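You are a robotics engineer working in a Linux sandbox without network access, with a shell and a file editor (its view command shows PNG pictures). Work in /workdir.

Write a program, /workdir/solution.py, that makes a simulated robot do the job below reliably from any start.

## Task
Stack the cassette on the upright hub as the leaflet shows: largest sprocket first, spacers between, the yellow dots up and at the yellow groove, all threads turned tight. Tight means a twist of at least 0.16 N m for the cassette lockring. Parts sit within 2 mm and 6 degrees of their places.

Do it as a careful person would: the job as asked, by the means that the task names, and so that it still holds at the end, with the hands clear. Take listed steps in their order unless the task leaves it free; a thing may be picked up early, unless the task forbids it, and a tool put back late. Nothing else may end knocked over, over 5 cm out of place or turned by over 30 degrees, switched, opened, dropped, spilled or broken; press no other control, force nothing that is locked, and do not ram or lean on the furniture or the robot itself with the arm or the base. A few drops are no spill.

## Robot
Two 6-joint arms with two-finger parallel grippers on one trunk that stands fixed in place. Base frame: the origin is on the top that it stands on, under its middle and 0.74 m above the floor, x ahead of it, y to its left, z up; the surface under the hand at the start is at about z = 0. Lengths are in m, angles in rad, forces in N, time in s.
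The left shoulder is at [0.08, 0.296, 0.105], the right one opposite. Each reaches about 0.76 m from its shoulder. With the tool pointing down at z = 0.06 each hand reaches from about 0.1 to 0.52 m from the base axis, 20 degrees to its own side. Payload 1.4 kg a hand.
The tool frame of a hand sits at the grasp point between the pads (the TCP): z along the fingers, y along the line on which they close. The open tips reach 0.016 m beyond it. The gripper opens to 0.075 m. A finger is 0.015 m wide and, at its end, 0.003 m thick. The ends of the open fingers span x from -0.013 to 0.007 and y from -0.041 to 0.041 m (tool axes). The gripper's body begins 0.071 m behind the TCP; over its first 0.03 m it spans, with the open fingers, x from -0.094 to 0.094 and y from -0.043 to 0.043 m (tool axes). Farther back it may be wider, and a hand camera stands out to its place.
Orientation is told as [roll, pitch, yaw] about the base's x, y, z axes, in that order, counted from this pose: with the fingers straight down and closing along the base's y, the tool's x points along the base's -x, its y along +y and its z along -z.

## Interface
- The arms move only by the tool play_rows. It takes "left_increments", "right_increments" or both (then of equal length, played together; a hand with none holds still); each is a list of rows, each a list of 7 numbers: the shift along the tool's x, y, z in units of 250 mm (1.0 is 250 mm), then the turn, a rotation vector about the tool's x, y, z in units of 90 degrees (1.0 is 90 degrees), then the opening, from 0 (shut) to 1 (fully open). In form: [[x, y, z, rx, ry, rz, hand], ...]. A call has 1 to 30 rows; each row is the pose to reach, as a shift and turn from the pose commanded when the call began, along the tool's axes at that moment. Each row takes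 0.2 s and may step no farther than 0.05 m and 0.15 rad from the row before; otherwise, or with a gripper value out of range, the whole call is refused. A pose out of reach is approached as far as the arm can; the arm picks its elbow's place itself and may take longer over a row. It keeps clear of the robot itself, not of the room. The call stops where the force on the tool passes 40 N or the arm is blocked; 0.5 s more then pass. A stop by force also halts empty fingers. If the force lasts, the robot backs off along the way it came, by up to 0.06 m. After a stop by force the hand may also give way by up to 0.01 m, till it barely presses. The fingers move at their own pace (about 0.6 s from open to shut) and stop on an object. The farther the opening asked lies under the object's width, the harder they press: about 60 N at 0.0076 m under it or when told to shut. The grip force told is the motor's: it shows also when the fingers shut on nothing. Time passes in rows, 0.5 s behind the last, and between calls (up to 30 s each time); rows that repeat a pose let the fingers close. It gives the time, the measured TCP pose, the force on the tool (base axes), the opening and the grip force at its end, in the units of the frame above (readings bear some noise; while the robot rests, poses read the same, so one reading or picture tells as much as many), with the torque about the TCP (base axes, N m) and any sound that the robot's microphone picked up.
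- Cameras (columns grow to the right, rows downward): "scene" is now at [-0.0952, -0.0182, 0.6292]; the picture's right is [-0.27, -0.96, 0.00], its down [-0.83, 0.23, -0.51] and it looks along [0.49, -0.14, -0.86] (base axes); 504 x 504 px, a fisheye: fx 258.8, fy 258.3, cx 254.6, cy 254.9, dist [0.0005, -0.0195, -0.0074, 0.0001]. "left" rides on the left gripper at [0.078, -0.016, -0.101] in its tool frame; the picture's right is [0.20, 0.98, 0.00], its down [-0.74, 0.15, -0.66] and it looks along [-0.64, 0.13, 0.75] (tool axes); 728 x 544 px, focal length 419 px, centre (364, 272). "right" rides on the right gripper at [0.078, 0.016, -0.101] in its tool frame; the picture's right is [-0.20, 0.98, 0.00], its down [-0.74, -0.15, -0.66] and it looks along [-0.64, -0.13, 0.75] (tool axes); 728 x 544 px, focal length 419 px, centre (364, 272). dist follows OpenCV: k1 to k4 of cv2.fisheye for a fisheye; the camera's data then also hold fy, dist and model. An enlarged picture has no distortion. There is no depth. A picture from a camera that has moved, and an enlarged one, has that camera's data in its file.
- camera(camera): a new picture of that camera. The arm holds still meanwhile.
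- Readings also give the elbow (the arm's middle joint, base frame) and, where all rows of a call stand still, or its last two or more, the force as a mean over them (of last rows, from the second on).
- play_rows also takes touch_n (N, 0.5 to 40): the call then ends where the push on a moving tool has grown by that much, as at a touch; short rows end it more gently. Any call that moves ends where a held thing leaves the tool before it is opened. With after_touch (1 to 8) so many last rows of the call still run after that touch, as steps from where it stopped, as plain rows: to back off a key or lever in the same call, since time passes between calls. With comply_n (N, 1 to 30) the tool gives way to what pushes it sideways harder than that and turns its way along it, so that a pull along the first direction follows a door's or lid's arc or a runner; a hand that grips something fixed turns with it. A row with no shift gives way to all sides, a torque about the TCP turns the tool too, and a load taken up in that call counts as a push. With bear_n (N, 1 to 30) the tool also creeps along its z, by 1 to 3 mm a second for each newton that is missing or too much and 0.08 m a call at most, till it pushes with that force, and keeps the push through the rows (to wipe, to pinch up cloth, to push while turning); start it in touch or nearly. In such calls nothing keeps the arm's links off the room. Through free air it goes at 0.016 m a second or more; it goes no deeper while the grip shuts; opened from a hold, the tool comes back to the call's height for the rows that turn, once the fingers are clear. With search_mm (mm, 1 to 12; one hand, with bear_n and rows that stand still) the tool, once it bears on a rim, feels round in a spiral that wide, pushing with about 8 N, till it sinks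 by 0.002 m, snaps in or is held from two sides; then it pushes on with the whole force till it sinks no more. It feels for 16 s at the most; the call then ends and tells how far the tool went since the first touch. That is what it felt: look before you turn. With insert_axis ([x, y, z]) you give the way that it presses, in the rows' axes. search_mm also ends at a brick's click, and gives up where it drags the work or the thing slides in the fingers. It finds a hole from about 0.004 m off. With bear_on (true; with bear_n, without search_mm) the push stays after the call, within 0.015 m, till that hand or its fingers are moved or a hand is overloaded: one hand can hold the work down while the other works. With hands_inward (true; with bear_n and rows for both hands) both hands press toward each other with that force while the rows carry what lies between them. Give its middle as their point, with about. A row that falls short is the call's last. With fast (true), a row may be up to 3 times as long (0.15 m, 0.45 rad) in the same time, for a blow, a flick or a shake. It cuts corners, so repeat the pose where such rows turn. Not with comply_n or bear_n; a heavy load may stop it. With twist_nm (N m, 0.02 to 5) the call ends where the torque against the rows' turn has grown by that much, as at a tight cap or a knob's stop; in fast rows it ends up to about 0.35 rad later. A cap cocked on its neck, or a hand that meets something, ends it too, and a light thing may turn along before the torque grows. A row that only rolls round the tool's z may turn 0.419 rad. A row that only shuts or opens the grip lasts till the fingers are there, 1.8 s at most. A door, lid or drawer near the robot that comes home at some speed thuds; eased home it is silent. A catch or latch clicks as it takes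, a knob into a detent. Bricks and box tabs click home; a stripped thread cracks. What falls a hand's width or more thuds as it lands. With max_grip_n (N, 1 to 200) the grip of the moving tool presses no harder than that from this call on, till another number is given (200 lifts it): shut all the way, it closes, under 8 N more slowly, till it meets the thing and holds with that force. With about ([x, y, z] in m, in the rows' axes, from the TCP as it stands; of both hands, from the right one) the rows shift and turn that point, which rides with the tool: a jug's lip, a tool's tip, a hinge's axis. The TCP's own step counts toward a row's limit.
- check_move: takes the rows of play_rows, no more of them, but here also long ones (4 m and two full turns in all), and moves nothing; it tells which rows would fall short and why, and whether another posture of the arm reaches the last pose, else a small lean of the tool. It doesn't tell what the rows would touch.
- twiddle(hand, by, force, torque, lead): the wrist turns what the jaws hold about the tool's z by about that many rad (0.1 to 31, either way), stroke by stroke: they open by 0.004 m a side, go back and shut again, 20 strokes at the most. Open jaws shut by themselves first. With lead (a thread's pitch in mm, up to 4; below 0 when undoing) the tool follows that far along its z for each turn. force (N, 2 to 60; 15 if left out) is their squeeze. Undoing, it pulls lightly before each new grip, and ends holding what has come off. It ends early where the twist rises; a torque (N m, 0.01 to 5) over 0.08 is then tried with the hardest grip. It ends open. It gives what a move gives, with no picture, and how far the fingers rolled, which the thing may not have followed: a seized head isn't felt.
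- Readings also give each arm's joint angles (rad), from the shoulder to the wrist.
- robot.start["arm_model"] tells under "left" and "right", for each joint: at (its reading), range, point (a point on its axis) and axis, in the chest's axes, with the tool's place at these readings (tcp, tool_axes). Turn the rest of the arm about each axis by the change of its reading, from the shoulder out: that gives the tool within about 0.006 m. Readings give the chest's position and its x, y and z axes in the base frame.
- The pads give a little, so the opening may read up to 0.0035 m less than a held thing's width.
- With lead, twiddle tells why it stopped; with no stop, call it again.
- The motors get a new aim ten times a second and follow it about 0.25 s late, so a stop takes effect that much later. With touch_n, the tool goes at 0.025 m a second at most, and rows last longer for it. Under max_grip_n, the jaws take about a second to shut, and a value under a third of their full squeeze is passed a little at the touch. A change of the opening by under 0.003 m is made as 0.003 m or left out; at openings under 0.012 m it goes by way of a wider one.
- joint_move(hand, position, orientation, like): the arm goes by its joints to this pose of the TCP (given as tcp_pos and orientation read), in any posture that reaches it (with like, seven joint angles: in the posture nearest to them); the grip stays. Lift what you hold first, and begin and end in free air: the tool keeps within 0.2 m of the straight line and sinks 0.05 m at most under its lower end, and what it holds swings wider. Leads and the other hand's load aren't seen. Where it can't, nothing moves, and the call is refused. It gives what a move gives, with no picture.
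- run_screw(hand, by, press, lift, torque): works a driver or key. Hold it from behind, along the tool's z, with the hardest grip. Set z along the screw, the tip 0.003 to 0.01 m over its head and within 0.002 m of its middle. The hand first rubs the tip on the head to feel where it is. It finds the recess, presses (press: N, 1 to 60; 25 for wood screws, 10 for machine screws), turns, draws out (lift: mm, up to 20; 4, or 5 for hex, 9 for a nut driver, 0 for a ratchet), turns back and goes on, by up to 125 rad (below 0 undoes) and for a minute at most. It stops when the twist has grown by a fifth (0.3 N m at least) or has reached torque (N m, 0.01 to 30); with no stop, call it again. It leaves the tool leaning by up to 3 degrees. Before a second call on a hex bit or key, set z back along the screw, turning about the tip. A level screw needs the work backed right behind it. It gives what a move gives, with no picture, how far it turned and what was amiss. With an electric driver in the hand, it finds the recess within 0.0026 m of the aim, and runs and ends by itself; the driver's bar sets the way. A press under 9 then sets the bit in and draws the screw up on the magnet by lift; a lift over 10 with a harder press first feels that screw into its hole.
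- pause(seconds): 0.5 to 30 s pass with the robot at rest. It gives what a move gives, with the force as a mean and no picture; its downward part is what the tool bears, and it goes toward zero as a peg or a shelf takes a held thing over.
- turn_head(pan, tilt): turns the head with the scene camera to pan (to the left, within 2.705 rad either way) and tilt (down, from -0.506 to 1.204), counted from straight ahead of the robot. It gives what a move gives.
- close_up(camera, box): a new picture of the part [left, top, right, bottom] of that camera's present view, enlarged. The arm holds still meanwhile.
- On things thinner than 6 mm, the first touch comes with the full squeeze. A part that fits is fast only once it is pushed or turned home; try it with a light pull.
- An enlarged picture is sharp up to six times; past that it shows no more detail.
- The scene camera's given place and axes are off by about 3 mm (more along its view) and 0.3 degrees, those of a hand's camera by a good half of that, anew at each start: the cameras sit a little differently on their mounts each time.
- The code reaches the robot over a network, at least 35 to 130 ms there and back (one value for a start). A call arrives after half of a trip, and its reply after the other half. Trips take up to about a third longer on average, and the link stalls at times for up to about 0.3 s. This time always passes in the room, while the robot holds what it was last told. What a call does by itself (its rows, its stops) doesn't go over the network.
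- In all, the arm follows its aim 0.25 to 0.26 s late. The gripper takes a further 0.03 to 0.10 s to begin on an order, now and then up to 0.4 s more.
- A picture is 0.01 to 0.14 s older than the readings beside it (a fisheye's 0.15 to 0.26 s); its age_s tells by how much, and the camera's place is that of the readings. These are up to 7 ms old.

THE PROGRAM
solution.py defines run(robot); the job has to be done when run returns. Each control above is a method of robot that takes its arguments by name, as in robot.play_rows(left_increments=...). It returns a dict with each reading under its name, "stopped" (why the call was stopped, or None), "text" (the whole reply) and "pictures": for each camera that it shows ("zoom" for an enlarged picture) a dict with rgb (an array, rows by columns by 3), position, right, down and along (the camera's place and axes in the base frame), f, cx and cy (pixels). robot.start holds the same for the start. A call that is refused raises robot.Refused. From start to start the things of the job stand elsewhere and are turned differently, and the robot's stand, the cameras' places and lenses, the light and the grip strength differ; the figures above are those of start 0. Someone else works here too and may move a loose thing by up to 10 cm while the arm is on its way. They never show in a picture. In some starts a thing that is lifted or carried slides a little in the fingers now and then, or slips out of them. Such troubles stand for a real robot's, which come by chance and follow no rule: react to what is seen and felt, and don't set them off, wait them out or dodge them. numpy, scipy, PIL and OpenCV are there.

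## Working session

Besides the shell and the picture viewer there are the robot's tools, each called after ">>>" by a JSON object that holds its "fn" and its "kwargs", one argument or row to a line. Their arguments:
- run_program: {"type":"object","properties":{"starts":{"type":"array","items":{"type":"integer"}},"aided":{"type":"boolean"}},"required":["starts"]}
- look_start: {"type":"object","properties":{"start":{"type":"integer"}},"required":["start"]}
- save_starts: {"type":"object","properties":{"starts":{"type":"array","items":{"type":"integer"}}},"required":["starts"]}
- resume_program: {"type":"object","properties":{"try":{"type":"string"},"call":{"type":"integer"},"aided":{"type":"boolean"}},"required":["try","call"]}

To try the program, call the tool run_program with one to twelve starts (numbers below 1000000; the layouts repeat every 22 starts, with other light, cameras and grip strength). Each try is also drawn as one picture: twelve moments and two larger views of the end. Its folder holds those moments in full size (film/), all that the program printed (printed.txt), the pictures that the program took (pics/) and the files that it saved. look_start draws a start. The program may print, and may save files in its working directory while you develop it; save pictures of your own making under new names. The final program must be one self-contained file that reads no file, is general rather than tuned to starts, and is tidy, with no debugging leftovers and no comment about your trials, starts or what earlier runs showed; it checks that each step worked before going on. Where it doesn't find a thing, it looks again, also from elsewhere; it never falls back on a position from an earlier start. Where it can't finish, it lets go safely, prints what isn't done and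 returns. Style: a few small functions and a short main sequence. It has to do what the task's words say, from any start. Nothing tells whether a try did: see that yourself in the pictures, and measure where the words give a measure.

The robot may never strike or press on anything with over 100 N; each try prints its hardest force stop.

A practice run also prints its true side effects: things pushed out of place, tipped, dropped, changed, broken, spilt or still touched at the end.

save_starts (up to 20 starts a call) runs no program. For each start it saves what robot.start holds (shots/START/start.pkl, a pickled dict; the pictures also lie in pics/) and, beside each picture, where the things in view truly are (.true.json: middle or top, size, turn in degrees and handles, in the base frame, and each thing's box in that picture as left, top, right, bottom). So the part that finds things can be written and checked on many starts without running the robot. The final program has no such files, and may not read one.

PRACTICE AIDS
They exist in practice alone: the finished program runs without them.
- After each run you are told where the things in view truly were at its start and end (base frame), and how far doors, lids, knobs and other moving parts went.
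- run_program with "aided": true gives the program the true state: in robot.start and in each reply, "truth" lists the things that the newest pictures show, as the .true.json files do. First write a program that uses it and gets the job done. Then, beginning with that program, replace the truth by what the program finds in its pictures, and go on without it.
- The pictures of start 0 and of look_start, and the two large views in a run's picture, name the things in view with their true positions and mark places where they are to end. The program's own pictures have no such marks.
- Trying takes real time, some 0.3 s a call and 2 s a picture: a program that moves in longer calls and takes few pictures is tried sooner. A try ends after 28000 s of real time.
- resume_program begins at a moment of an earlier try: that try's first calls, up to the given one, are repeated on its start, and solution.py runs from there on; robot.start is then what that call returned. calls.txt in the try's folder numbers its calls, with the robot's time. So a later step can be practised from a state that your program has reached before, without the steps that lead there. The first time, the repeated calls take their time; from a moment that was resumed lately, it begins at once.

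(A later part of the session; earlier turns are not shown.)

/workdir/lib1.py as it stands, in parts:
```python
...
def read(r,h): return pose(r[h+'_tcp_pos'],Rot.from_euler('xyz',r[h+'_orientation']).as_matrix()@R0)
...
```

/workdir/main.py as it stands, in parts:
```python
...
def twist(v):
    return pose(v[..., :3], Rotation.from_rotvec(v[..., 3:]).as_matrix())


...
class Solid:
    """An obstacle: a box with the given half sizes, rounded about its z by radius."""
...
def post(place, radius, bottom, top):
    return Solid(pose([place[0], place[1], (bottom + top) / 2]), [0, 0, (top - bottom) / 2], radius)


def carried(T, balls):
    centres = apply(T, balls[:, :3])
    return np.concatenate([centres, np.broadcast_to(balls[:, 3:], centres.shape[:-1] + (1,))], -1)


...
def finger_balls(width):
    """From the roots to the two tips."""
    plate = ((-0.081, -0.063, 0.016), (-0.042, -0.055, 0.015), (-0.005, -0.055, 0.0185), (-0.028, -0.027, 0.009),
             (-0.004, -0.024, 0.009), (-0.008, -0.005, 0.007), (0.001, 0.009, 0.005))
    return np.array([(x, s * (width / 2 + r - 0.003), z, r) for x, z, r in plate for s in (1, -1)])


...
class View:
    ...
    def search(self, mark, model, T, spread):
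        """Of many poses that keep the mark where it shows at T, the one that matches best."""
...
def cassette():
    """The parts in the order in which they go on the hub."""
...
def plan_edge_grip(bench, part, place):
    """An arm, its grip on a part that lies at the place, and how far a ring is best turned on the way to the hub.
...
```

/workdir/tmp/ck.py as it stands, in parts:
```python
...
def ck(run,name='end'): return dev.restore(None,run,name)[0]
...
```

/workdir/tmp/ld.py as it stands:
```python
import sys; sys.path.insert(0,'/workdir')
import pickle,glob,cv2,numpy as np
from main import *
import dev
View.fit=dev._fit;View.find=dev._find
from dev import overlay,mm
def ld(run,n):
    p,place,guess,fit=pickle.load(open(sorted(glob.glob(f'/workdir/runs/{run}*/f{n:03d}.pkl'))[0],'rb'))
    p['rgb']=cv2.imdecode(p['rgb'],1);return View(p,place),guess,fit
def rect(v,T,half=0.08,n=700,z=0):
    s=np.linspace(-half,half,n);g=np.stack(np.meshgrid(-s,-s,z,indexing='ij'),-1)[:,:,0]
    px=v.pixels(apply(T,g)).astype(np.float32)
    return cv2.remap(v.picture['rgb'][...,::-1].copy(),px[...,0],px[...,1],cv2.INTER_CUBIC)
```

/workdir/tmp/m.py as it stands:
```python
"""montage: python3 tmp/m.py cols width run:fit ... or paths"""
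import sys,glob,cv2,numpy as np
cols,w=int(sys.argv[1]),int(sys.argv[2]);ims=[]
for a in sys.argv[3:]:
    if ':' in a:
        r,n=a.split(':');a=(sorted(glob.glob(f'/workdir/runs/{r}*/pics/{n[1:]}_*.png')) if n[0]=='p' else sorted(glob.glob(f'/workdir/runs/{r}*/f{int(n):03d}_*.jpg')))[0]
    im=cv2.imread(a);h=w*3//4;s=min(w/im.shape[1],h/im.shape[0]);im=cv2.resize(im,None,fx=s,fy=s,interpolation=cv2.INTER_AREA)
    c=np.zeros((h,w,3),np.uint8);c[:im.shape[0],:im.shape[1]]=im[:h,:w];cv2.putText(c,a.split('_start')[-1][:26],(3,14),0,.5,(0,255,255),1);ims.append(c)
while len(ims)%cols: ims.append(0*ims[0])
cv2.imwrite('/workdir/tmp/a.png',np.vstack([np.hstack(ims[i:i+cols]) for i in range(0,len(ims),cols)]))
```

```bash
cd /workdir; grep -A14 -m1 "^\[203 " runs/082_start530/log.txt | cut -c1-200 | head -5; grep -E "^\[(20[4-9]|21[01]) " runs/082_start530/log.txt | cut -c1-200; grep -E "^\[(139|14[0-4]) " runs/082_start525/log.txt | cut -c1-200;  grep -E "^\[(49[5-9]|500) " runs/082_start530/log.txt | cut -c1-200; sed -n 80,130p dev.py; python3 tmp/m.py 3 500 082_start530:56 082_start525:$(grep -E "^\[14[01] .*spot_flat" runs/082_start525/log.txt | head -1 | sed 's/.*f0*\([0-9]*\) spot_flat.*/\1/') 082_start530:182
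```

```text
[203 265s 494r] f044 sighting share 0.99 off [-2.4  1.4  3.8] [ 0.2  0.1 -0.1] at [ 284.7 -143.6    9. ]
[203 265s 495r] f045 sighting share 0.99 off [-1.3  0.3  2.3] [-7.3 -3.5 -2. ] at [ 284.  -143.4   10.1]
[203 265s 495r] f046 sighting share 0.99 off [-2.7  1.3  3.1] [ 1.8 -1.   0.5] at [ 284.5 -143.5    9.3]
[203 265s 495r] f047 sighting share 0.98 off [-1.2 -0.5  1.8] [ 8.7 -2.3  2.8] at [ 284.  -143.4   10.1]
[203 265s 495r] f048 sighting share 0.99 off [-2.8 -0.4  2.7] [-2.1 -3.4 -0.2] at [ 284.3 -143.4    9.7]
[206 283s 509r] f056 spot_flat share 0.7 off [3.5 2.  1.8] [ 1.3 -0.8 -0.6] at [ 278.4 -144.3   15.1]
[206 283s 509r] f057 spot_flat share 0.58 off [-0.  0. -0.] [-0.1 -0.   0. ] at [ 278.4 -144.4   15.1]
[211 288s 520r]   ?? trouble ('the left hand touches something',) ['settle', 'catch_rim', 'fetch_flat', 'pick_up']
[141 209s 360r] f051 spot_flat share 0.65 off [3.2 0.1 1.7] [ 0.4 -0.4 -0.2] at [ 271.4 -217.7   14.9]
[141 209s 361r] f052 spot_flat share 0.59 off [-0.1  0.3 -0.2] [ 0.1 -0.1 -0. ] at [ 271.6 -218.    14.7]
[144 212s 369r]   ?? trouble ('the left hand touches something',) ['settle', 'catch_rim', 'fetch_flat', 'pick_up']
[497 607s 1167r] f154 spot_flat share 0.63 off [ 1.4 -0.9 -1.4] [-0.4 -2.4 -0.6] at [250.4 -83.5   0.3]
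[497 607s 1167r] f155 spot_flat share 0.55 off [ 0.2 -0.1  0.1] [0.  0.1 0. ] at [250.2 -83.5   0.4]
[500 610s 1175r]   ?? trouble ('the left hand touches something',) ['settle', 'catch_rim', 'fetch_flat', 'pick_up']
            arm,grip=a[0],a[0].hold;hub=inspect.stack()[1].frame.f_locals.get('hub')
            if hub is not None: note('  wiggle',a[4],'part',mm(inv(hub)@arm.tool@inv(grip)),'aim',mm(inv(hub)@arm.aim@inv(grip)),'F',arm.reply[arm.hand+'_wrist_force'],'w',round(arm.width*1000,1))
        elif name=='is_seated':
            vw,ft=S.last;sight=ft.place[:3,3]-vw.place[:3,3];lie=inv(a[0].hub)@moved(ft.place,sight*((a[0].hub-ft.place)[:2,3]@sight[:2])/(sight[:2]@sight[:2]))
            note('STACKED' if r else '  ?? UNSEATED',a[1].name,mm(lifted(lie,-a[1].seat)))
        elif name=='calibrate': note('error',a[1].hand,np.degrees(a[1].error[:6]),a[1].error[6:]*1000)
        elif name=='seen_pinch': note('grip change',mm(a[0].hold@inv(r)))
        else:
            for x in list(a)+(list(r) if isinstance(r,tuple) else []):
                if isinstance(x,Arm): state(x,name)
        return r
    setattr(main,name,g);globals()[name]=g
for n in ('plan_pinch','pinch_racked','roll_in_slot','lift_from_slot','plan_edge_grip','slip_on','wiggle','is_seated','calibrate','seen_pinch','fetch_flat','grip_edges','leave_pinched','pinch','hand_over','plan_hand_over','find_loose','catch_rim','prop_on_rack','feel_rim','stroke','start_thread','let_go'): spy(n)

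_init=Trouble.__init__
def tinit(self,*a):
    _init(self,*a);note('  ?? trouble',a,[f.function for f in inspect.stack()[1:7] if f.function not in('g','<lambda>','retry')])
Trouble.__init__=tinit
_ff=Arm.find_fingers
def ff(self):
    self_c=self.clearest;self.clearest=-1;m=self.mount;_ff(self);note('fingers',self.hand,round(self.clearest,2),(self.mount[:3,3]*1000).round(1))
    if self.clearest<self_c: self.clearest,self.mount=self_c,m
Arm.find_fingers=ff
_play=Arm.play
def play(self,poses,*a,**k):
    r=_play(self,poses,*a,**k)
    if S.verbose: state(self,'   '+inspect.stack()[2].function+'/'+inspect.stack()[3].function)
    return r
Arm.play=play;S.verbose=False
def here(robot,run,name):
    import re
    start=re.search(r'start(\d+)',os.getcwd()); start=start.group(1) if start else open('/workdir/tmp/which.txt').read().strip()
    return restore(Rec(robot),f'{run}_start{start}',name)[0]
def lay(b,arm,xy,z=0.07,flip=False):
    """dev only: lets the held part fall flat at xy"""
    part=arm.part
    yaws=turn(Z,AROUND)@turn(X,np.pi*flip)
    for zz in np.arange(z,0.25,0.01):
        places=pose([*xy,zz])@yaws
        room=arm.room(arm.inverse(places@arm.hold))
        if room.max()>0.012: break
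    T=places[room.argmax()]@arm.hold;note('lay at',zz,room.max())
    arm.travel(T);arm.part=None
    arm.play([T]*2,np.clip(arm.width+0.012,0.02,0.075))
    if is_pinch(arm.hold): arm.play([T@pose(-0.045*Z)])
```

View /workdir/tmp/a.png

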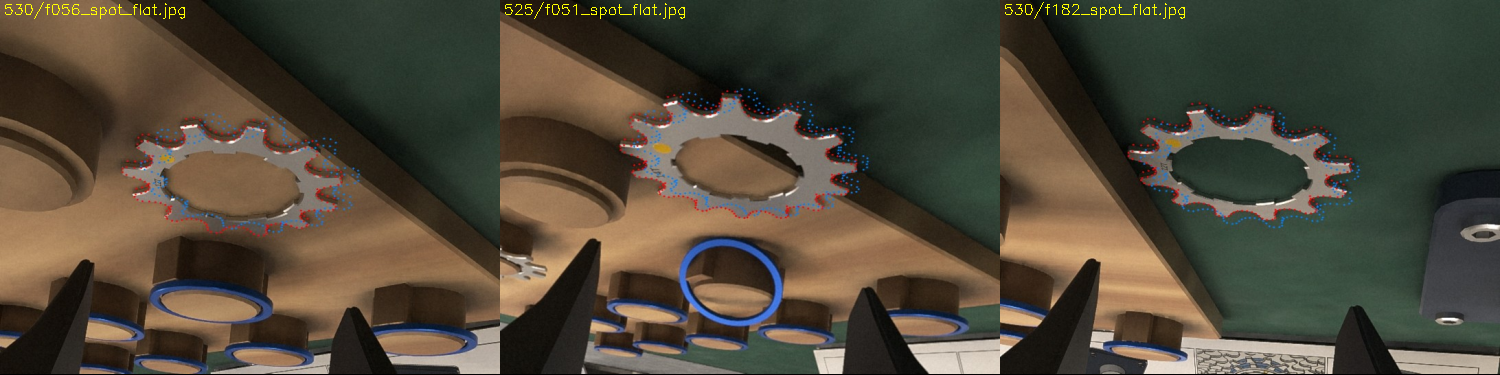

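```bash
cd /workdir; cat src/d_models.py
```

```text
# ---------------------------------------------------------------- the things' shapes
# A model lists (tint, edges); edges(eye) gives points, directions and normals that point away from the tint.

TEETH = (36, 32, 28, 24, 21, 18, 16, 14, 12, 11)
PLATE, SPACER, COLLAR = 0.0016, 0.00235, 0.0018
SHOULDER, HUB_HEIGHT = -0.0376, 0.162
SLOT_PITCH, RACK_FLOOR = 0.0383, 0.012
RACK_HALF, RAILS_HALF, BOARD_HALF = (0.13, 0.065), (0.125, 0.037), (0.115, 0.175)
# Places on the board, from its middle: x points from the sprockets' row to the spacers.
SPROCKET_PEGS = {14: (-0.071, 0.132, 0.025), 12: (-0.071, 0.042, 0.025), 11: (-0.071, -0.043, 0.025)}
LOCKRING_PEG = (-0.071, -0.128, 0.028)
SPACER_PEGS = [(0.011, 0.108 - 0.072 * i, 0.0272) for i in range(4)] + [(0.081, 0.144 - 0.072 * i, 0.0272) for i in range(5)]


def tip_radius(teeth):
    return 0.00635 / np.sin(np.pi / teeth) + 0.0019


def polar(radius, angle):
    return np.stack([radius * np.cos(angle), radius * np.sin(angle), 0 * angle], -1)


def circle(radius, count, inward=False):
    out = polar(1, np.arange(count) * 2 * np.pi / count)
    return radius * out, -out if inward else out


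def polygon(corners):
    points, along, _ = lines([(a, b, Z) for a, b in zip(corners, np.roll(corners, -1, 0))], 0.0015)(None)
    return points, np.cross(along, Z)


def toothed_rim(teeth):
    tip, corners = tip_radius(teeth), []
    for angle in np.pi / 2 + np.arange(teeth) * 2 * np.pi / teeth:
        corners += [*apply(turn(Z, angle), np.array([(tip, -0.00165, 0), (tip, 0.00165, 0)]))]
        gullet = (tip - 0.0019) * X + polar(0.00395, np.radians(np.linspace(242, 118, 7)))
        corners += [*apply(turn(Z, angle + np.pi / teeth), gullet)]
    return polygon(corners)


def splined_bore():
    angles = np.radians(np.add.outer(40 * np.arange(9), (-4, 4, 16, 24))).ravel()
    return polar(np.tile((0.0165, 0.0165, 0.0176, 0.0176), 9), angles), polar(-1, angles)


def lines(segments, step=0.001):
    rows = []
    for a, b, out in np.array(segments, float).reshape(-1, 3, 3):
        count = max(1, int(norm(b - a) / step))
        rows += [(a + (b - a) * (i + 0.5) / count, unit(b - a), out) for i in range(count)]
    edges = tuple(np.array(rows).reshape(-1, 3, 3).swapaxes(0, 1))
    return lambda eye: edges


def wall(loop, top, bottom, hide=False):
    """The outline of an upright wall along a loop; with hide, only where it faces away from the eye."""
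    points, out = loop

    def edges(eye):
        facing = ((eye - points) * out).sum(1) > 0
        heights = np.where(facing == (eye[2] > top), bottom, top)
        keep = ~(facing & hide)
        return (points + np.outer(heights, Z))[keep], np.cross(Z, out)[keep], out[keep]
    return edges


def plate(loop, half):
    """The edges of a plate's face, and those of its other face where they show."""
    points, out = loop

    def edges(eye):
        facing, face = ((eye - points) * out).sum(1) > 0, np.sign(eye[2]) * half * Z
        normals = np.r_[out, out[facing]]
        return np.r_[points + face, points[facing] - face], np.cross(Z, normals), normals
    return edges


def bevelled(loop, height, bevel):
    points, out = loop

    def edges(eye):
        beyond = ((eye - points) * out).sum(1) < height - eye[2]
        return points + height * Z - bevel * np.where(beyond[:, None], out, Z), np.cross(Z, out), out
    return edges


def placed(model, T):
    def move(edges):
        def moved_edges(eye):
            points, along, out = edges(apply(inv(T), eye[None])[0])
            return apply(T, points), along @ T[:3, :3].T, out @ T[:3, :3].T
        return moved_edges
    return [(name, move(edges)) for name, edges in model]


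def beside_hub(model, top):
    """Without the edges that the hub hides, which stands that far out of the part."""
    def trimmed(edges):
        def shown_edges(eye):
            points, along, out = edges(eye)
            sight = points[:, None] + (eye - points)[:, None] * np.linspace(0.2, 1, 5)[:, None] * top / eye[2]
            keep = norm(sight[..., :2], axis=-1).min(1) > 0.0178
            return points[keep], along[keep], out[keep]
        return shown_edges
    return [(name, trimmed(edges)) for name, edges in model] if top > 0.002 else model


def sprocket_model(teeth, up=np.zeros(3)):
    """x points to the yellow dot, z out of the dot's face. Standing in the rack, only the side that is up shows."""
    def shown(points, out, outside=0.0):
        keep = (points @ up > -0.01) & (norm(points, axis=1) > outside)
        return points[keep], out[keep]

    if teeth == 11:
        edges = [plate(shown(*toothed_rim(teeth), 0.021), PLATE / 2), wall(splined_bore(), COLLAR, COLLAR),
                 wall(circle(0.0203, 50), COLLAR, COLLAR)]
    else:
        edges = [plate(shown(*loop), PLATE / 2) for loop in (toothed_rim(teeth), splined_bore())]
    return [("any", outline) for outline in edges] + dot_model(teeth)


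def dot_place(teeth):
    return pose({11: (0.0187, 0, COLLAR), 12: (0.0193, 0, PLATE / 2)}.get(teeth, (0.0205, 0, PLATE / 2)))


def dot_model(teeth):
    return placed([("dot", wall(circle({11: 0.0015, 12: 0.0017}.get(teeth, 0.00225), 16), 0, 0))], dot_place(teeth))


def spacer_model():
    return [("blue", wall(circle(0.0205, 90), SPACER / 2, -SPACER / 2)),
            ("blue", wall(circle(0.0178, 70, True), SPACER / 2, -SPACER / 2, True))]


def lockring_model():
    """Its frame lies in the middle of its knurled head."""
    knurl = polygon(polar(np.tile((0.02, 0.0192), 48), np.arange(96) * np.pi / 48))
    return [("red", wall(knurl, 0.002, -0.002)), ("red", wall(circle(0.0115, 60, True), 0.0017, -0.002, True))]


def cap_model():
    """The hub's frame lies in the middle of its top, with x toward the yellow groove."""
    return [("light", bevelled(circle(0.00955, 60), -0.001, 0.00047)),
            ("light", bevelled(circle(0.00595, 40, True), -0.001, 0.00047))]


def hub_model(bare=0.036):
    """The hub's top and that much of its splines."""
    def flanks(eye):
        out = polar(1, np.arctan2(eye[1], eye[0]) + np.arccos(0.01722 / norm(eye[:2])) * np.array([1, -1]))
        return lines([(0.01722 * u - 0.004 * Z, 0.01722 * u - min(bare, 0.02) * Z, u) for u in out])(eye)

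    def rim(eye):
        points, along, out = wall(circle(0.01497, 80, True), 0, 0)(eye)
        far = ((eye - points) * out).sum(1) > 0
        return points[far], along[far], out[far]

    def groove(eye):
        sides = [s for s in (1, -1) if s * eye[1] < 0.4 * norm(eye[:2])]
        return lines([((0.01605, s * 0.00262, -0.001), (0.01605, s * 0.00262, 0.002 - bare), s * Y) for s in sides])(eye)

    return cap_model() + [("light", rim)] + [("yellow", groove), ("any", flanks)] * (bare > 0.008)


def finger_model(width):
    segments = []
    for s in (1, -1):
        y = s * width / 2
        segments += [((0.006, y + s * 0.00276, 0.013), (0.006, y + s * 0.0058, -0.004), s * Y),
                     ((-0.00537, y, 0.0149), (-0.01793, y, 0.001), Z - X), ((0.002, y, 0.01492), (-0.006, y, 0.01492), Z)]
        segments += [((0.006, y + s * 0.0003, 0.0142), (0.006, y + s * 0.0024, 0.0142), Z)] * 3
    return [("dark", lines(segments, 0.0007))]


class Part:
    """A sprocket, a spacer or the lockring.

    seat is the height of its middle in the hub's frame once it is stacked, peg its place on the board (the large
    sprockets have none), loose its pose if it has gone astray, and span the width of a grip on its edges."""

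    def __init__(self, name, model, radius, seat, teeth=0, peg=None):
        self.name, self.model, self.radius, self.seat, self.teeth = name, model, radius, seat, teeth
        self.mark, self.rim = (dot_model(teeth), model[:1]) if teeth else (model, model)
        self.outline = [("steel", model[0][1])] if teeth else model
        self.peg = None if peg is None else pose(peg) @ turn(Z, np.pi * (teeth > 0))
        self.span = radius - 0.017 if peg is None else 2 * radius
        self.threaded, self.rolled, self.misses = seat > 0, 0.0, 0
        self.taken, self.loose, self.dot_known = False, None, True

    def fits(self, width):
        """Whether fingers that read this width hold the part by its edges."""
        return abs(width + 0.0012 - self.span) < 0.003

    def disc(self, T):
        return Solid(T, [0, 0, PLATE / 2], self.radius)

    def balls(self):
        rings = np.arange(self.radius - 0.007, 0.01, -0.022)
        return np.array([(*point, 0.01) for r in rings for point in circle(r, int(r / 0.0035) + 2)[0]])


def cassette():
    """The parts in the order in which they go on the hub."""
    parts = []
    for i, teeth in enumerate(TEETH):
        bottom = SHOULDER + i * (PLATE + SPACER)
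        if i:
            parts.append(Part(f"spacer {i}", spacer_model(), 0.0205, bottom - SPACER / 2, peg=SPACER_PEGS[i - 1]))
        parts.append(Part(f"the {teeth} tooth sprocket", sprocket_model(teeth), tip_radius(teeth), bottom + PLATE / 2,
                          teeth, SPROCKET_PEGS.get(teeth)))
    return parts + [Part("the lockring", lockring_model(), 0.02, 0.004, peg=LOCKRING_PEG)]
```

```bash
cd /workdir; grep -E "^\[(6[0-9]|7[0-3]) .*sighting" runs/082_start533/log.txt | cut -c1-150 | head -40; cat tmp/ck.py; grep -n "class Clutter" -A45 src/e_survey.py; grep -n "def finger_balls" -A12 src/*.py; grep -n "^class Solid" -A25 src/a_geo.py
```

```text
[63 94s 136r] f010 sighting share 0.48 off [-2.3 -1.5  1. ] [ 5.   1.7 -0.1] at [522.1 407.1  -9.9]
[63 94s 136r] f011 sighting share 0.46 off [-0.8 -2.5 -0.4] [ 4.6 -2.3  0.3] at [540.8 463.2 -22.7]
[63 94s 136r] f012 sighting share 0.45 off [-1.5 -2.7  0.2] [ 1. -1. -0.] at [514.  444.2   3.6]
[63 94s 136r] f013 sighting share 0.44 off [ 2.3 -2.2 -0.3] [1.9 3.8 0. ] at [545.5 464.2 -23.7]
[63 94s 136r] f014 sighting share 0.43 off [ 0.2 -0.4 -1.1] [ 8.5 -6.6  0.3] at [515.5 444.4   4.1]
[63 94s 137r] f015 sighting share 0.42 off [ 3.3 -1.   0.3] [-0.2  7.4  0.1] at [546.5 465.3 -24.9]
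[63 94s 137r] f016 sighting share 0.29 off [5.5 0.5 1. ] [-1.8  1.3  0.3] at [480.6 382.4  20.6]
[63 94s 137r] f017 sighting share 0.4 off [-0.2 -1.9 -0.5] [ 4.1 -5.6  0.1] at [516.8 444.3   5.1]
[63 94s 137r] f018 sighting share 0.47 off [ 0.4 -1.7  1.6] [3.9 3.6 0.3] at [487.9 383.2  24.6]
[63 94s 137r] f019 sighting share 0.45 off [ 1.1 -2.5  0.5] [ 7.1 -6.6  0.3] at [542.9 463.2 -21.1]
[63 94s 138r] f020 sighting share 0.52 off [ 1.9  2.2 -0.1] [-7.4  1.4 -0. ] at [524.1 406.8 -13.5]
[63 94s 138r] f021 sighting share 0.46 off [ 2.5 -1.   0.8] [-2.7  3.3  0.1] at [519.5 445.4   2. ]
[73 126s 165r] f022 sighting share 0.7 off [-6.4  3.4  1.7] [ 1.7 -3.3  0.1] at [ 525.1 -188.3  -17. ]
[73 126s 166r] f023 sighting share 0.74 off [-5.6  0.8  2. ] [ 7.2 -2.4  0.1] at [ 512.5 -181.4    1.8]
[73 126s 166r] f024 sighting share 0.75 off [-4.8  3.6  1.5] [-15.5  -2.1  -0.2] at [ 513.1 -182.     0.8]
[73 126s 166r] f025 sighting share 0.44 off [-1.9  5.4  6.1] [-3.4 19.5  0. ] at [431.3 396.1   8.6]
[73 126s 166r] f026 sighting share 0.63 off [-3.2  4.   2.4] [-9.1  4.3 -0.3] at [ 527.8 -189.7  -21. ]
[73 126s 166r] f027 sighting share 0.68 off [ 4.7 -2.2 -4.9] [-3.4 -0.8 -0.2] at [ 491.6 -171.5   32.2]
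[73 126s 166r] f028 sighting share 0.77 off [-3.7  2.4  2. ] [-4.3  5.6 -0.3] at [ 514.9 -182.7   -1.9]
[73 126s 167r] f029 sighting share 0.34 off [ 1.9  1.2 -3.4] [-6.1  1.4  0.2] at [435.7 356.2 -12. ]
[73 126s 167r] f030 sighting share 0.37 off [ 2.4 -1.7 -0.9] [ 5.9  5.7 -0.1] at [435.5 337.    8.6]
[73 126s 167r] f031 sighting share 0.33 off [ 0.1 -0.1 -0.9] [ 0.4 -0.3  0.4] at [435.4 354.8  -7.3]
[73 126s 167r] f032 sighting share 0.28 off [ 1.2  2.1 -1.4] [-4.7  4.9  0.1] at [436.  356.3 -13. ]
[73 126s 167r] f033 sighting share 0.32 off [ 0.5 -3.   0.8] [ 2.9 -2.6  0. ] at [425.3 378.3   1. ]
import sys; sys.path.insert(0,'/workdir');sys.path.insert(0,'/workdir/tmp')
from ld import *
import dev,time
dev.note=lambda *a:None
def ck(run,name='end'): return dev.restore(None,run,name)[0]
def why(arm,q,width=None,near=()):
    plate=Solid(pose(arm.base*(1,1,0)),[.034,.093,.049]);q=np.array([q]);width=width or max(arm.width,arm.opening)
    upper,fore,camera,grip=arm.balls(q,width,arm.error);hand,fingers=grip[:,:-14],grip[:,-14:]
    load=carried(arm.forward(q)@inv(arm.hold),arm.part.balls() if arm.part and not near else np.zeros((0,4)))
    parts=dict(upper=upper,fore=fore,cam=camera,hand=hand,fing=fingers);out={'play':0.005+0.15*np.minimum(q-LOW,HIGH-q).min()}
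    if load.shape[1]: parts['load']=load
    other=arm.other.body(arm.other.error)
    for k,b in parts.items():
        for n,s in arm.obstacles():
            if not (k=='fing' and n in near): out[f'{k}/{n}']=min(out.get(f'{k}/{n}',9),s.gap(b)[0])
        if not near: out[k+'/other']=gap_between(b,other)[0]-0.015
    upper,fore,camera,grip=arm.balls(q,width,0*arm.error);parts.update(upper=upper,fore=fore,cam=camera,hand=grip[:,:-14],fing=grip[:,-14:])
    for k,b in parts.items():
        if k in('hand','fing','load'): out[k+'/foot']=plate.gap(b)[0]-.011;out[k+'/upper']=gap_between(b,upper)[0]-.011
        out[k+'/pole']=TRUNK.gap(b)[0]
    out['cam/foot']=plate.gap(camera)[0]-.002;out['cam/upper']=gap_between(camera,upper)[0]-.002
    return round(float(arm.room(q,width,near)[0])*1000,1),[(k,round(float(v)*1000,1)) for k,v in sorted(out.items(),key=lambda kv:kv[1])[:4]]
54:class Clutter:
55-    """Whatever else stands on the bench: leaflets that lean back, and things up to a hand's width high."""
56-
57-    def __init__(self, view, known):
58-        low = colours(view, 0.05)
59-        other = ~low["mat"] & ~low["wood"] & (GROUND[..., 0] > 0.2)
60-        paper = colours(view, 0)["paper"] & (GROUND[..., 0] > 0.2)
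61-        eye = view.place[:3, 3]
62-        for mask, level_of_map in ((other, 0.05), (paper, 0)):
63-            heights = (np.arange(0, 0.19, 0.015) - level_of_map) / (eye[2] - level_of_map)
64-            spots = GROUND[mask] + level_of_map * Z
65-            sight = spots[:, None] + heights[:, None] * (eye - spots)[:, None]
66-            sight = np.concatenate([sight, np.full(sight.shape[:2] + (1,), 0.02)], -1)
67-            mask[mask] = np.min([solid.gap(sight) for solid in known], 0) > 0
68-        sheets = ndimage.binary_opening(ndimage.uniform_filter(1.0 * paper, 25) > 0.4, iterations=4)
69-        paper = ndimage.binary_opening(paper & ndimage.binary_dilation(sheets, iterations=12), iterations=2)
70-        behind = np.cumsum(np.maximum.accumulate(paper), 0) * CELL
71-        height = np.maximum(0.11 * ndimage.binary_opening(other, iterations=2), np.minimum(1.9 * behind, 0.28))
72-        filled = height[::2, ::2, None] > np.arange(0.004, 0.45, 2 * CELL)
73-        self.distance = ndimage.distance_transform_edt(~filled) * 2 * CELL - CELL
74-
75-    def gap(self, balls):
76-        cells = np.moveaxis((balls[..., :3] - GROUND[0, 0] - 0.004 * Z) / (2 * CELL), -1, 0)
77-        return (ndimage.map_coordinates(self.distance, cells, order=1, mode="nearest") - balls[..., 3]).min(-1)
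src/a_geo.py:166:def finger_balls(width):
src/a_geo.py-167-    """From the roots to the two tips."""
src/a_geo.py-168-    plate = ((-0.081, -0.063, 0.016), (-0.042, -0.055, 0.015), (-0.005, -0.055, 0.0185), (-0.028, -0.027, 0.009),
src/a_geo.py-169-             (-0.004, -0.024, 0.009), (-0.008, -0.005, 0.007), (0.001, 0.009, 0.005))
src/a_geo.py-170-    return np.array([(x, s * (width / 2 + r - 0.003), z, r) for x, z, r in plate for s in (1, -1)])
127:class Solid:
128-    """An obstacle: a box with the given half sizes, rounded about its z by radius."""
129-
130-    def __init__(self, place, half, radius=0.0):
131-        self.inverse, self.half, self.radius = inv(place), np.array(half), radius
132-
133-    def gap(self, balls):
134-        d = abs(apply(self.inverse, balls[..., :3])) - self.half
135-        side = np.hypot(np.maximum(d[..., 0], 0), np.maximum(d[..., 1], 0)) - self.radius
136-        return (np.hypot(np.maximum(side, 0), np.maximum(d[..., 2], 0)) - balls[..., 3]).min(-1)
137-
138-
139-def post(place, radius, bottom, top):
140-    return Solid(pose([place[0], place[1], (bottom + top) / 2]), [0, 0, (top - bottom) / 2], radius)
141-
142-
143-def carried(T, balls):
144-    centres = apply(T, balls[:, :3])
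145-    return np.concatenate([centres, np.broadcast_to(balls[:, 3:], centres.shape[:-1] + (1,))], -1)
146-
147-
148-def gap_between(a, b):
149-    gaps = [(norm(a[..., :3] - ball[..., None, :3], axis=-1) - a[..., 3] - ball[..., 3:]).min(-1)
150-            for ball in np.moveaxis(b, -2, 0)]
151-    return np.min(gaps, 0)
152-
```

```bash
cd /workdir; python3 tmp/m.py 3 500 082_start533:10 082_start533:28 082_start533:25; grep -n "def tint" -B3 -A22 src/c_see.py; grep -n "TINTS" -A14 src/c_see.py | head -40
```

```text
44-        self.smooth = cv2.GaussianBlur(picture["rgb"].astype(np.float32), (0, 0), 0.8) / 255
45-        self.tints = {}
46-
47:    def tint(self, name):
48-        """The dots may lie in shadow and steel may mirror anything, so their tints don't go by brightness."""
49-        if name == "steel" and name not in self.tints:
50-            self.tints[name] = self.smooth.min(-1, keepdims=True) / (self.smooth.max(-1, keepdims=True) + 0.05)
51-        if name not in self.tints:
52-            shades = self.smooth / (self.smooth.sum(-1, keepdims=True) + 0.1) if name == "dot" else self.smooth
53-            self.tints[name] = shades @ np.float32(TINTS[name]).T
54-        return self.tints[name]
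55-
56-    def pixels(self, points):
57-        return pixels(self.picture, apply(inv(self.place), points))
58-
59-    def shows(self, spots):
60-        return ((spots > 2) & (spots < np.array(self.smooth.shape[1::-1]) - 3)).all(-1)
61-
62-    def scale(self, T):
63-        return self.picture["f"] / norm(T[:3, 3] - self.place[:3, 3])
64-
65-    def at_height(self, T, height):
66-        """T, shifted along the line of sight to that height."""
67-        sight = T[:3, 3] - self.place[:3, 3]
68-        return moved(T, sight * (height - T[2, 3]) / sight[2])
69-
5:TINTS = {"light": [[0.33, 0.34, 0.33]], "dark": [[-0.33, -0.34, -0.33]], "yellow": [[0.5, 0.5, -1]],
6-         "dot": [[0, 0.7, -0.7]], "blue": [[-1, 0, 1]], "red": [[1, -1, 0]], "any": 0.7 * np.eye(3)}
7-
8-
9-def camera_pose(picture):
10-    u, _, v = np.linalg.svd(np.c_[picture["right"], picture["down"], picture["along"]])
11-    return pose(picture["position"], u @ v)
12-
13-
14-def pixels(picture, points):
15-    """Where points, given in the camera's axes, show in a picture."""
16-    xy = points[..., :2] / np.maximum(points[..., 2:], 1e-3)
17-    if "dist" in picture:
18-        r = norm(xy, axis=-1, keepdims=True) + 1e-9
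19-        xy = xy / r * np.arctan(r) * np.polyval([*picture["dist"][::-1], 1], np.arctan(r) ** 2)
--
53:            self.tints[name] = shades @ np.float32(TINTS[name]).T
54-        return self.tints[name]
55-
56-    def pixels(self, points):
57-        return pixels(self.picture, apply(inv(self.place), points))
58-
59-    def shows(self, spots):
60-        return ((spots > 2) & (spots < np.array(self.smooth.shape[1::-1]) - 3)).all(-1)
61-
62-    def scale(self, T):
63-        return self.picture["f"] / norm(T[:3, 3] - self.place[:3, 3])
64-
65-    def at_height(self, T, height):
66-        """T, shifted along the line of sight to that height."""
67-        sight = T[:3, 3] - self.place[:3, 3]
```

View /workdir/tmp/a.png

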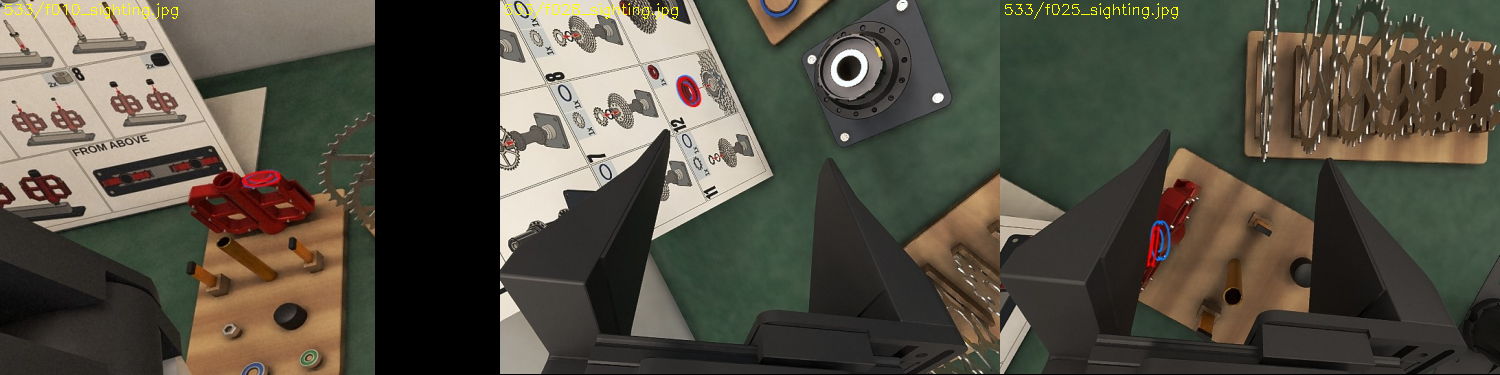

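```bash
cd /workdir; cat > tmp/pg.py <<'E'
import sys;sys.path.insert(0,'/workdir/tmp')
from ck import *
import glob,re
def gaps(b,tool,w):
    f=carried(tool,finger_balls(w))
    return (round(1000*min(post((b.board@p.peg)[:3,3],0.02,0,0.028).gap(f) for p in b.parts if p.peg is not None),1),round(1000*Solid(b.board,[*BOARD_HALF,0.012]).gap(f),1))
for s in range(524,536):
    log=open(f'runs/082_start{s}/log.txt').read().split('\n')
    cks=sorted(int(re.search(r'ck_l(\d+)',p).group(1)) for p in glob.glob(f'runs/082_start{s}/ck_l*.pkl'))
    last=None
    for n in cks:
        line=[l for l in log if l.startswith(f'[{n} ') and 'LOOSE' in l][-1]
        m=re.search(r'array\(\[\s*(-?\d+)\.,\s*(-?\d+)\.,\s*(-?\d+)\.\]\), (\d+)',line)
        if not m: continue
        loose=[l for l in log if l.startswith(f'[{n} ') and '] loose' in l]
        if not loose or 'None' in loose[-1]: continue
        v=np.array([float(x) for x in re.findall(r'-?\d+\.\d*',loose[-1].split('] loose')[1])])
        if last is not None and norm(v[:3]-last)<4: continue
        last=v[:3]
        if v[0]>450: continue
        drop=[l for l in log if 'DROP' in l and int(l[1:].split()[0])<=n][-1]
        b=ck(f'082_start{s}',f'l{n}')
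        parts=cassette();ps=[parts[i] for i in (14,16,18,19)]
        k=[i for i,key in enumerate(('14 tooth','12 tooth','11 tooth','lockring')) if key in drop][0]
        for p,q in zip(parts,parts): pass
        b.parts=parts;part=ps[k];T=twist(np.r_[v[:3]/1000,np.radians(v[3:])]);part.loose=T
        nxt=[l for l in log if l.startswith('[') and n<int(l[1:].split()[0])<n+14 and 'trouble' in l]
        try:
            arm,g,_=plan_edge_grip(b,part,T)
            print(s,n,part.name[4:7],v[:3].round(),'tilt',round(np.degrees(np.arccos(T[2,2]))),arm.hand,'lean',round(np.degrees(np.arccos(abs(g[2,2])))),'gaps',gaps(b,T@g,part.span+0.008),nxt[0].split('trouble')[1][:34] if nxt else 'ok')
        except Trouble as e: print(s,n,e)
E
OMP_NUM_THREADS=1 OPENBLAS_NUM_THREADS=1 timeout 200 python3 tmp/pg.py 2>&1 | tail -60
```

```text
524 65 loc [ 297. -573.   33.] tilt 42 right lean 45 gaps (np.float64(9.0), np.float64(11.5)) ok
524 109 14  [ 245. -326.   14.] tilt 1 right lean 35 gaps (np.float64(14.0), np.float64(3.8)) ok
524 166 12  [ 262. -389.   15.] tilt 4 right lean 40 gaps (np.float64(7.6), np.float64(1.6)) ok
524 228 11  [ 228. -496.   13.] tilt 180 right lean 40 gaps (np.float64(11.6), np.float64(0.2))  ('the right hand touches somethin
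525 64 14  [ 299. -226.   14.] tilt 1 right lean 35 gaps (np.float64(12.3), np.float64(2.7))  ('the fingers have missed the 14 
525 99 14  [ 306. -224.   13.] tilt 0 left lean 40 gaps (np.float64(8.4), np.float64(1.3))  ('the fingers have missed the 14 
525 138 14  [ 274. -217.   13.] tilt 0 left lean 40 gaps (np.float64(-5.0), np.float64(1.4))  ('the left hand touches something
525 431 12  [ 302. -229.   15.] tilt 3 left lean 40 gaps (np.float64(11.7), np.float64(4.2)) ok
525 490 11  [ 235. -440.   23.] tilt 25 right lean 20 gaps (np.float64(8.0), np.float64(7.5)) ok
526 70 14  [ 198. -148.   24.] tilt 21 right lean 25 gaps (np.float64(14.4), np.float64(9.7)) ok
526 100 14  [ 194. -143.   24.] tilt 21 right lean 25 gaps (np.float64(14.6), np.float64(9.7)) ok
526 164 12  [ 213. -228.   22.] tilt 20 right lean 25 gaps (np.float64(2.1), np.float64(6.5)) ok
526 227 11  [ 243. -321.   17.] tilt 8 right lean 25 gaps (np.float64(7.3), np.float64(2.0)) ok
526 285 loc [ 239. -396.   20.] tilt 1 right lean 30 gaps (np.float64(-5.0), np.float64(9.8))  ('the right hand touches somethin
526 338 loc [ 218. -364.   21.] tilt 2 right lean 30 gaps (np.float64(-5.0), np.float64(9.2))  ('the right arm was held up',) ['
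527 63 loc [ 320. -432.   26.] tilt 17 right lean 20 gaps (np.float64(9.0), np.float64(14.7)) ok
527 112 14  [ 233. -236.   21.] tilt 16 right lean 30 gaps (np.float64(-5.0), np.float64(4.3)) ok
527 177 12  [ 223. -322.   24.] tilt 24 right lean 25 gaps (np.float64(8.8), np.float64(13.4)) ok
527 240 11  [ 302. -341.   24.] tilt 152 right lean 25 gaps (np.float64(11.2), np.float64(14.2)) ok
528 63 loc [ 298. -296.   20.] tilt 1 right lean 30 gaps (np.float64(12.2), np.float64(12.3)) ok
528 108 14  [321. -54.  14.] tilt 2 right lean 35 gaps (np.float64(4.0), np.float64(2.6))  ('the fingers have missed the 14 
528 144 14  [305. -34.   9.] tilt 15 right lean 45 gaps (np.float64(19.6), np.float64(5.3)) ok
528 213 12  [ 304. -127.   13.] tilt 0 left lean 40 gaps (np.float64(-0.7), np.float64(4.9))  ('the left hand touches something
528 327 12  [ 298. -130.   13.] tilt 0 left lean 40 gaps (np.float64(-2.8), np.float64(1.8)) ok
528 392 11  [ 321. -191.   26.] tilt 31 left lean 20 gaps (np.float64(13.4), np.float64(16.0)) ok
529 66 loc [ 239. -584.   26.] tilt 19 right lean 25 gaps (np.float64(14.9), np.float64(13.8)) ok
529 115 14  [ 291. -334.   31.] tilt 1 right lean 40 gaps (np.float64(8.8), np.float64(21.3)) ok
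529 184 12  [ 255. -376.   26.] tilt 29 right lean 15 gaps (np.float64(2.3), np.float64(4.6)) ok
529 244 11  [ 210. -504.   23.] tilt 25 right lean 25 gaps (np.float64(10.6), np.float64(6.8)) ok
530 63 14  [ 287. -114.   12.] tilt 20 right lean 45 gaps (np.float64(18.1), np.float64(0.8)) ok
530 133 14  [ 293. -110.   10.] tilt 17 right lean 45 gaps (np.float64(19.1), np.float64(0.0)) ok
530 203 12  [ 282. -143.   13.] tilt 1 left lean 40 gaps (np.float64(6.3), np.float64(3.0))  ('the left hand touches something
530 316 12  [ 278. -140.   13.] tilt 1 left lean 40 gaps (np.float64(8.4), np.float64(2.5))  ('the left hand touches something
530 395 12  [259. -98.   9.] tilt 17 right lean 45 gaps (np.float64(27.1), np.float64(3.5))  ('the left hand touches something
530 458 12  [262. -82.  11.] tilt 1 right lean 45 gaps (np.float64(20.6), np.float64(-0.2))  ('the fingers have missed the 12 
530 494 12  [252. -83.   2.] tilt 2 right lean 40 gaps (np.float64(15.0), np.float64(-1.2))  ('the left hand touches something
531 62 no hand can pick up the 14 tooth sprocket
531 212 12  [ 283. -202.   23.] tilt 23 right lean 25 gaps (np.float64(16.7), np.float64(12.8)) ok
531 299 11  [ 249. -341.   23.] tilt 157 right lean 25 gaps (np.float64(6.6), np.float64(13.7)) ok
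531 369 loc [ 270. -400.   21.] tilt 2 right lean 25 gaps (np.float64(6.2), np.float64(11.2))  ('the right hand touches somethin
532 65 14  [ 284. -372.   25.] tilt 23 right lean 30 gaps (np.float64(10.2), np.float64(9.9)) ok
532 126 12  [ 256. -366.   28.] tilt 34 right lean 25 gaps (np.float64(0.2), np.float64(1.3)) ok
532 187 11  [ 238. -439.   40.] tilt 23 right lean 25 gaps (np.float64(17.0), np.float64(17.8)) ok
533 229 loc [ 358. -273.   24.] tilt 12 right lean 25 gaps (np.float64(-1.2), np.float64(12.3))  ('the lockring is not seen in its
533 388 loc [ 359. -274.   23.] tilt 9 right lean 40 gaps (np.float64(-0.0), np.float64(8.0))  ('the lockring is not seen in its
533 470 14  [ 191. -182.   27.] tilt 27 right lean 25 gaps (np.float64(27.9), np.float64(15.5)) ok
533 534 12  [ 212. -276.   21.] tilt 17 right lean 25 gaps (np.float64(19.8), np.float64(7.7)) ok
534 102 loc [ 272. -519.   33.] tilt 41 right lean 25 gaps (np.float64(7.9), np.float64(19.6)) ok
534 148 14  [ 276. -196.    8.] tilt 13 right lean 40 gaps (np.float64(35.5), np.float64(3.7)) ok
534 214 12  [ 317. -311.   22.] tilt 161 right lean 25 gaps (np.float64(-4.3), np.float64(10.1))  ('the right hand touches somethin
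535 64 loc [ 213. -565.   26.] tilt 18 right lean 25 gaps (np.float64(17.9), np.float64(12.7)) ok
535 113 14  [ 224. -305.   22.] tilt 17 right lean 45 gaps (np.float64(1.4), np.float64(9.7)) ok
535 171 12  [ 209. -415.   24.] tilt 24 right lean 25 gaps (np.float64(10.0), np.float64(14.9)) ok
535 235 11  [ 208. -492.   24.] tilt 154 right lean 25 gaps (np.float64(9.4), np.float64(11.8)) ok
```

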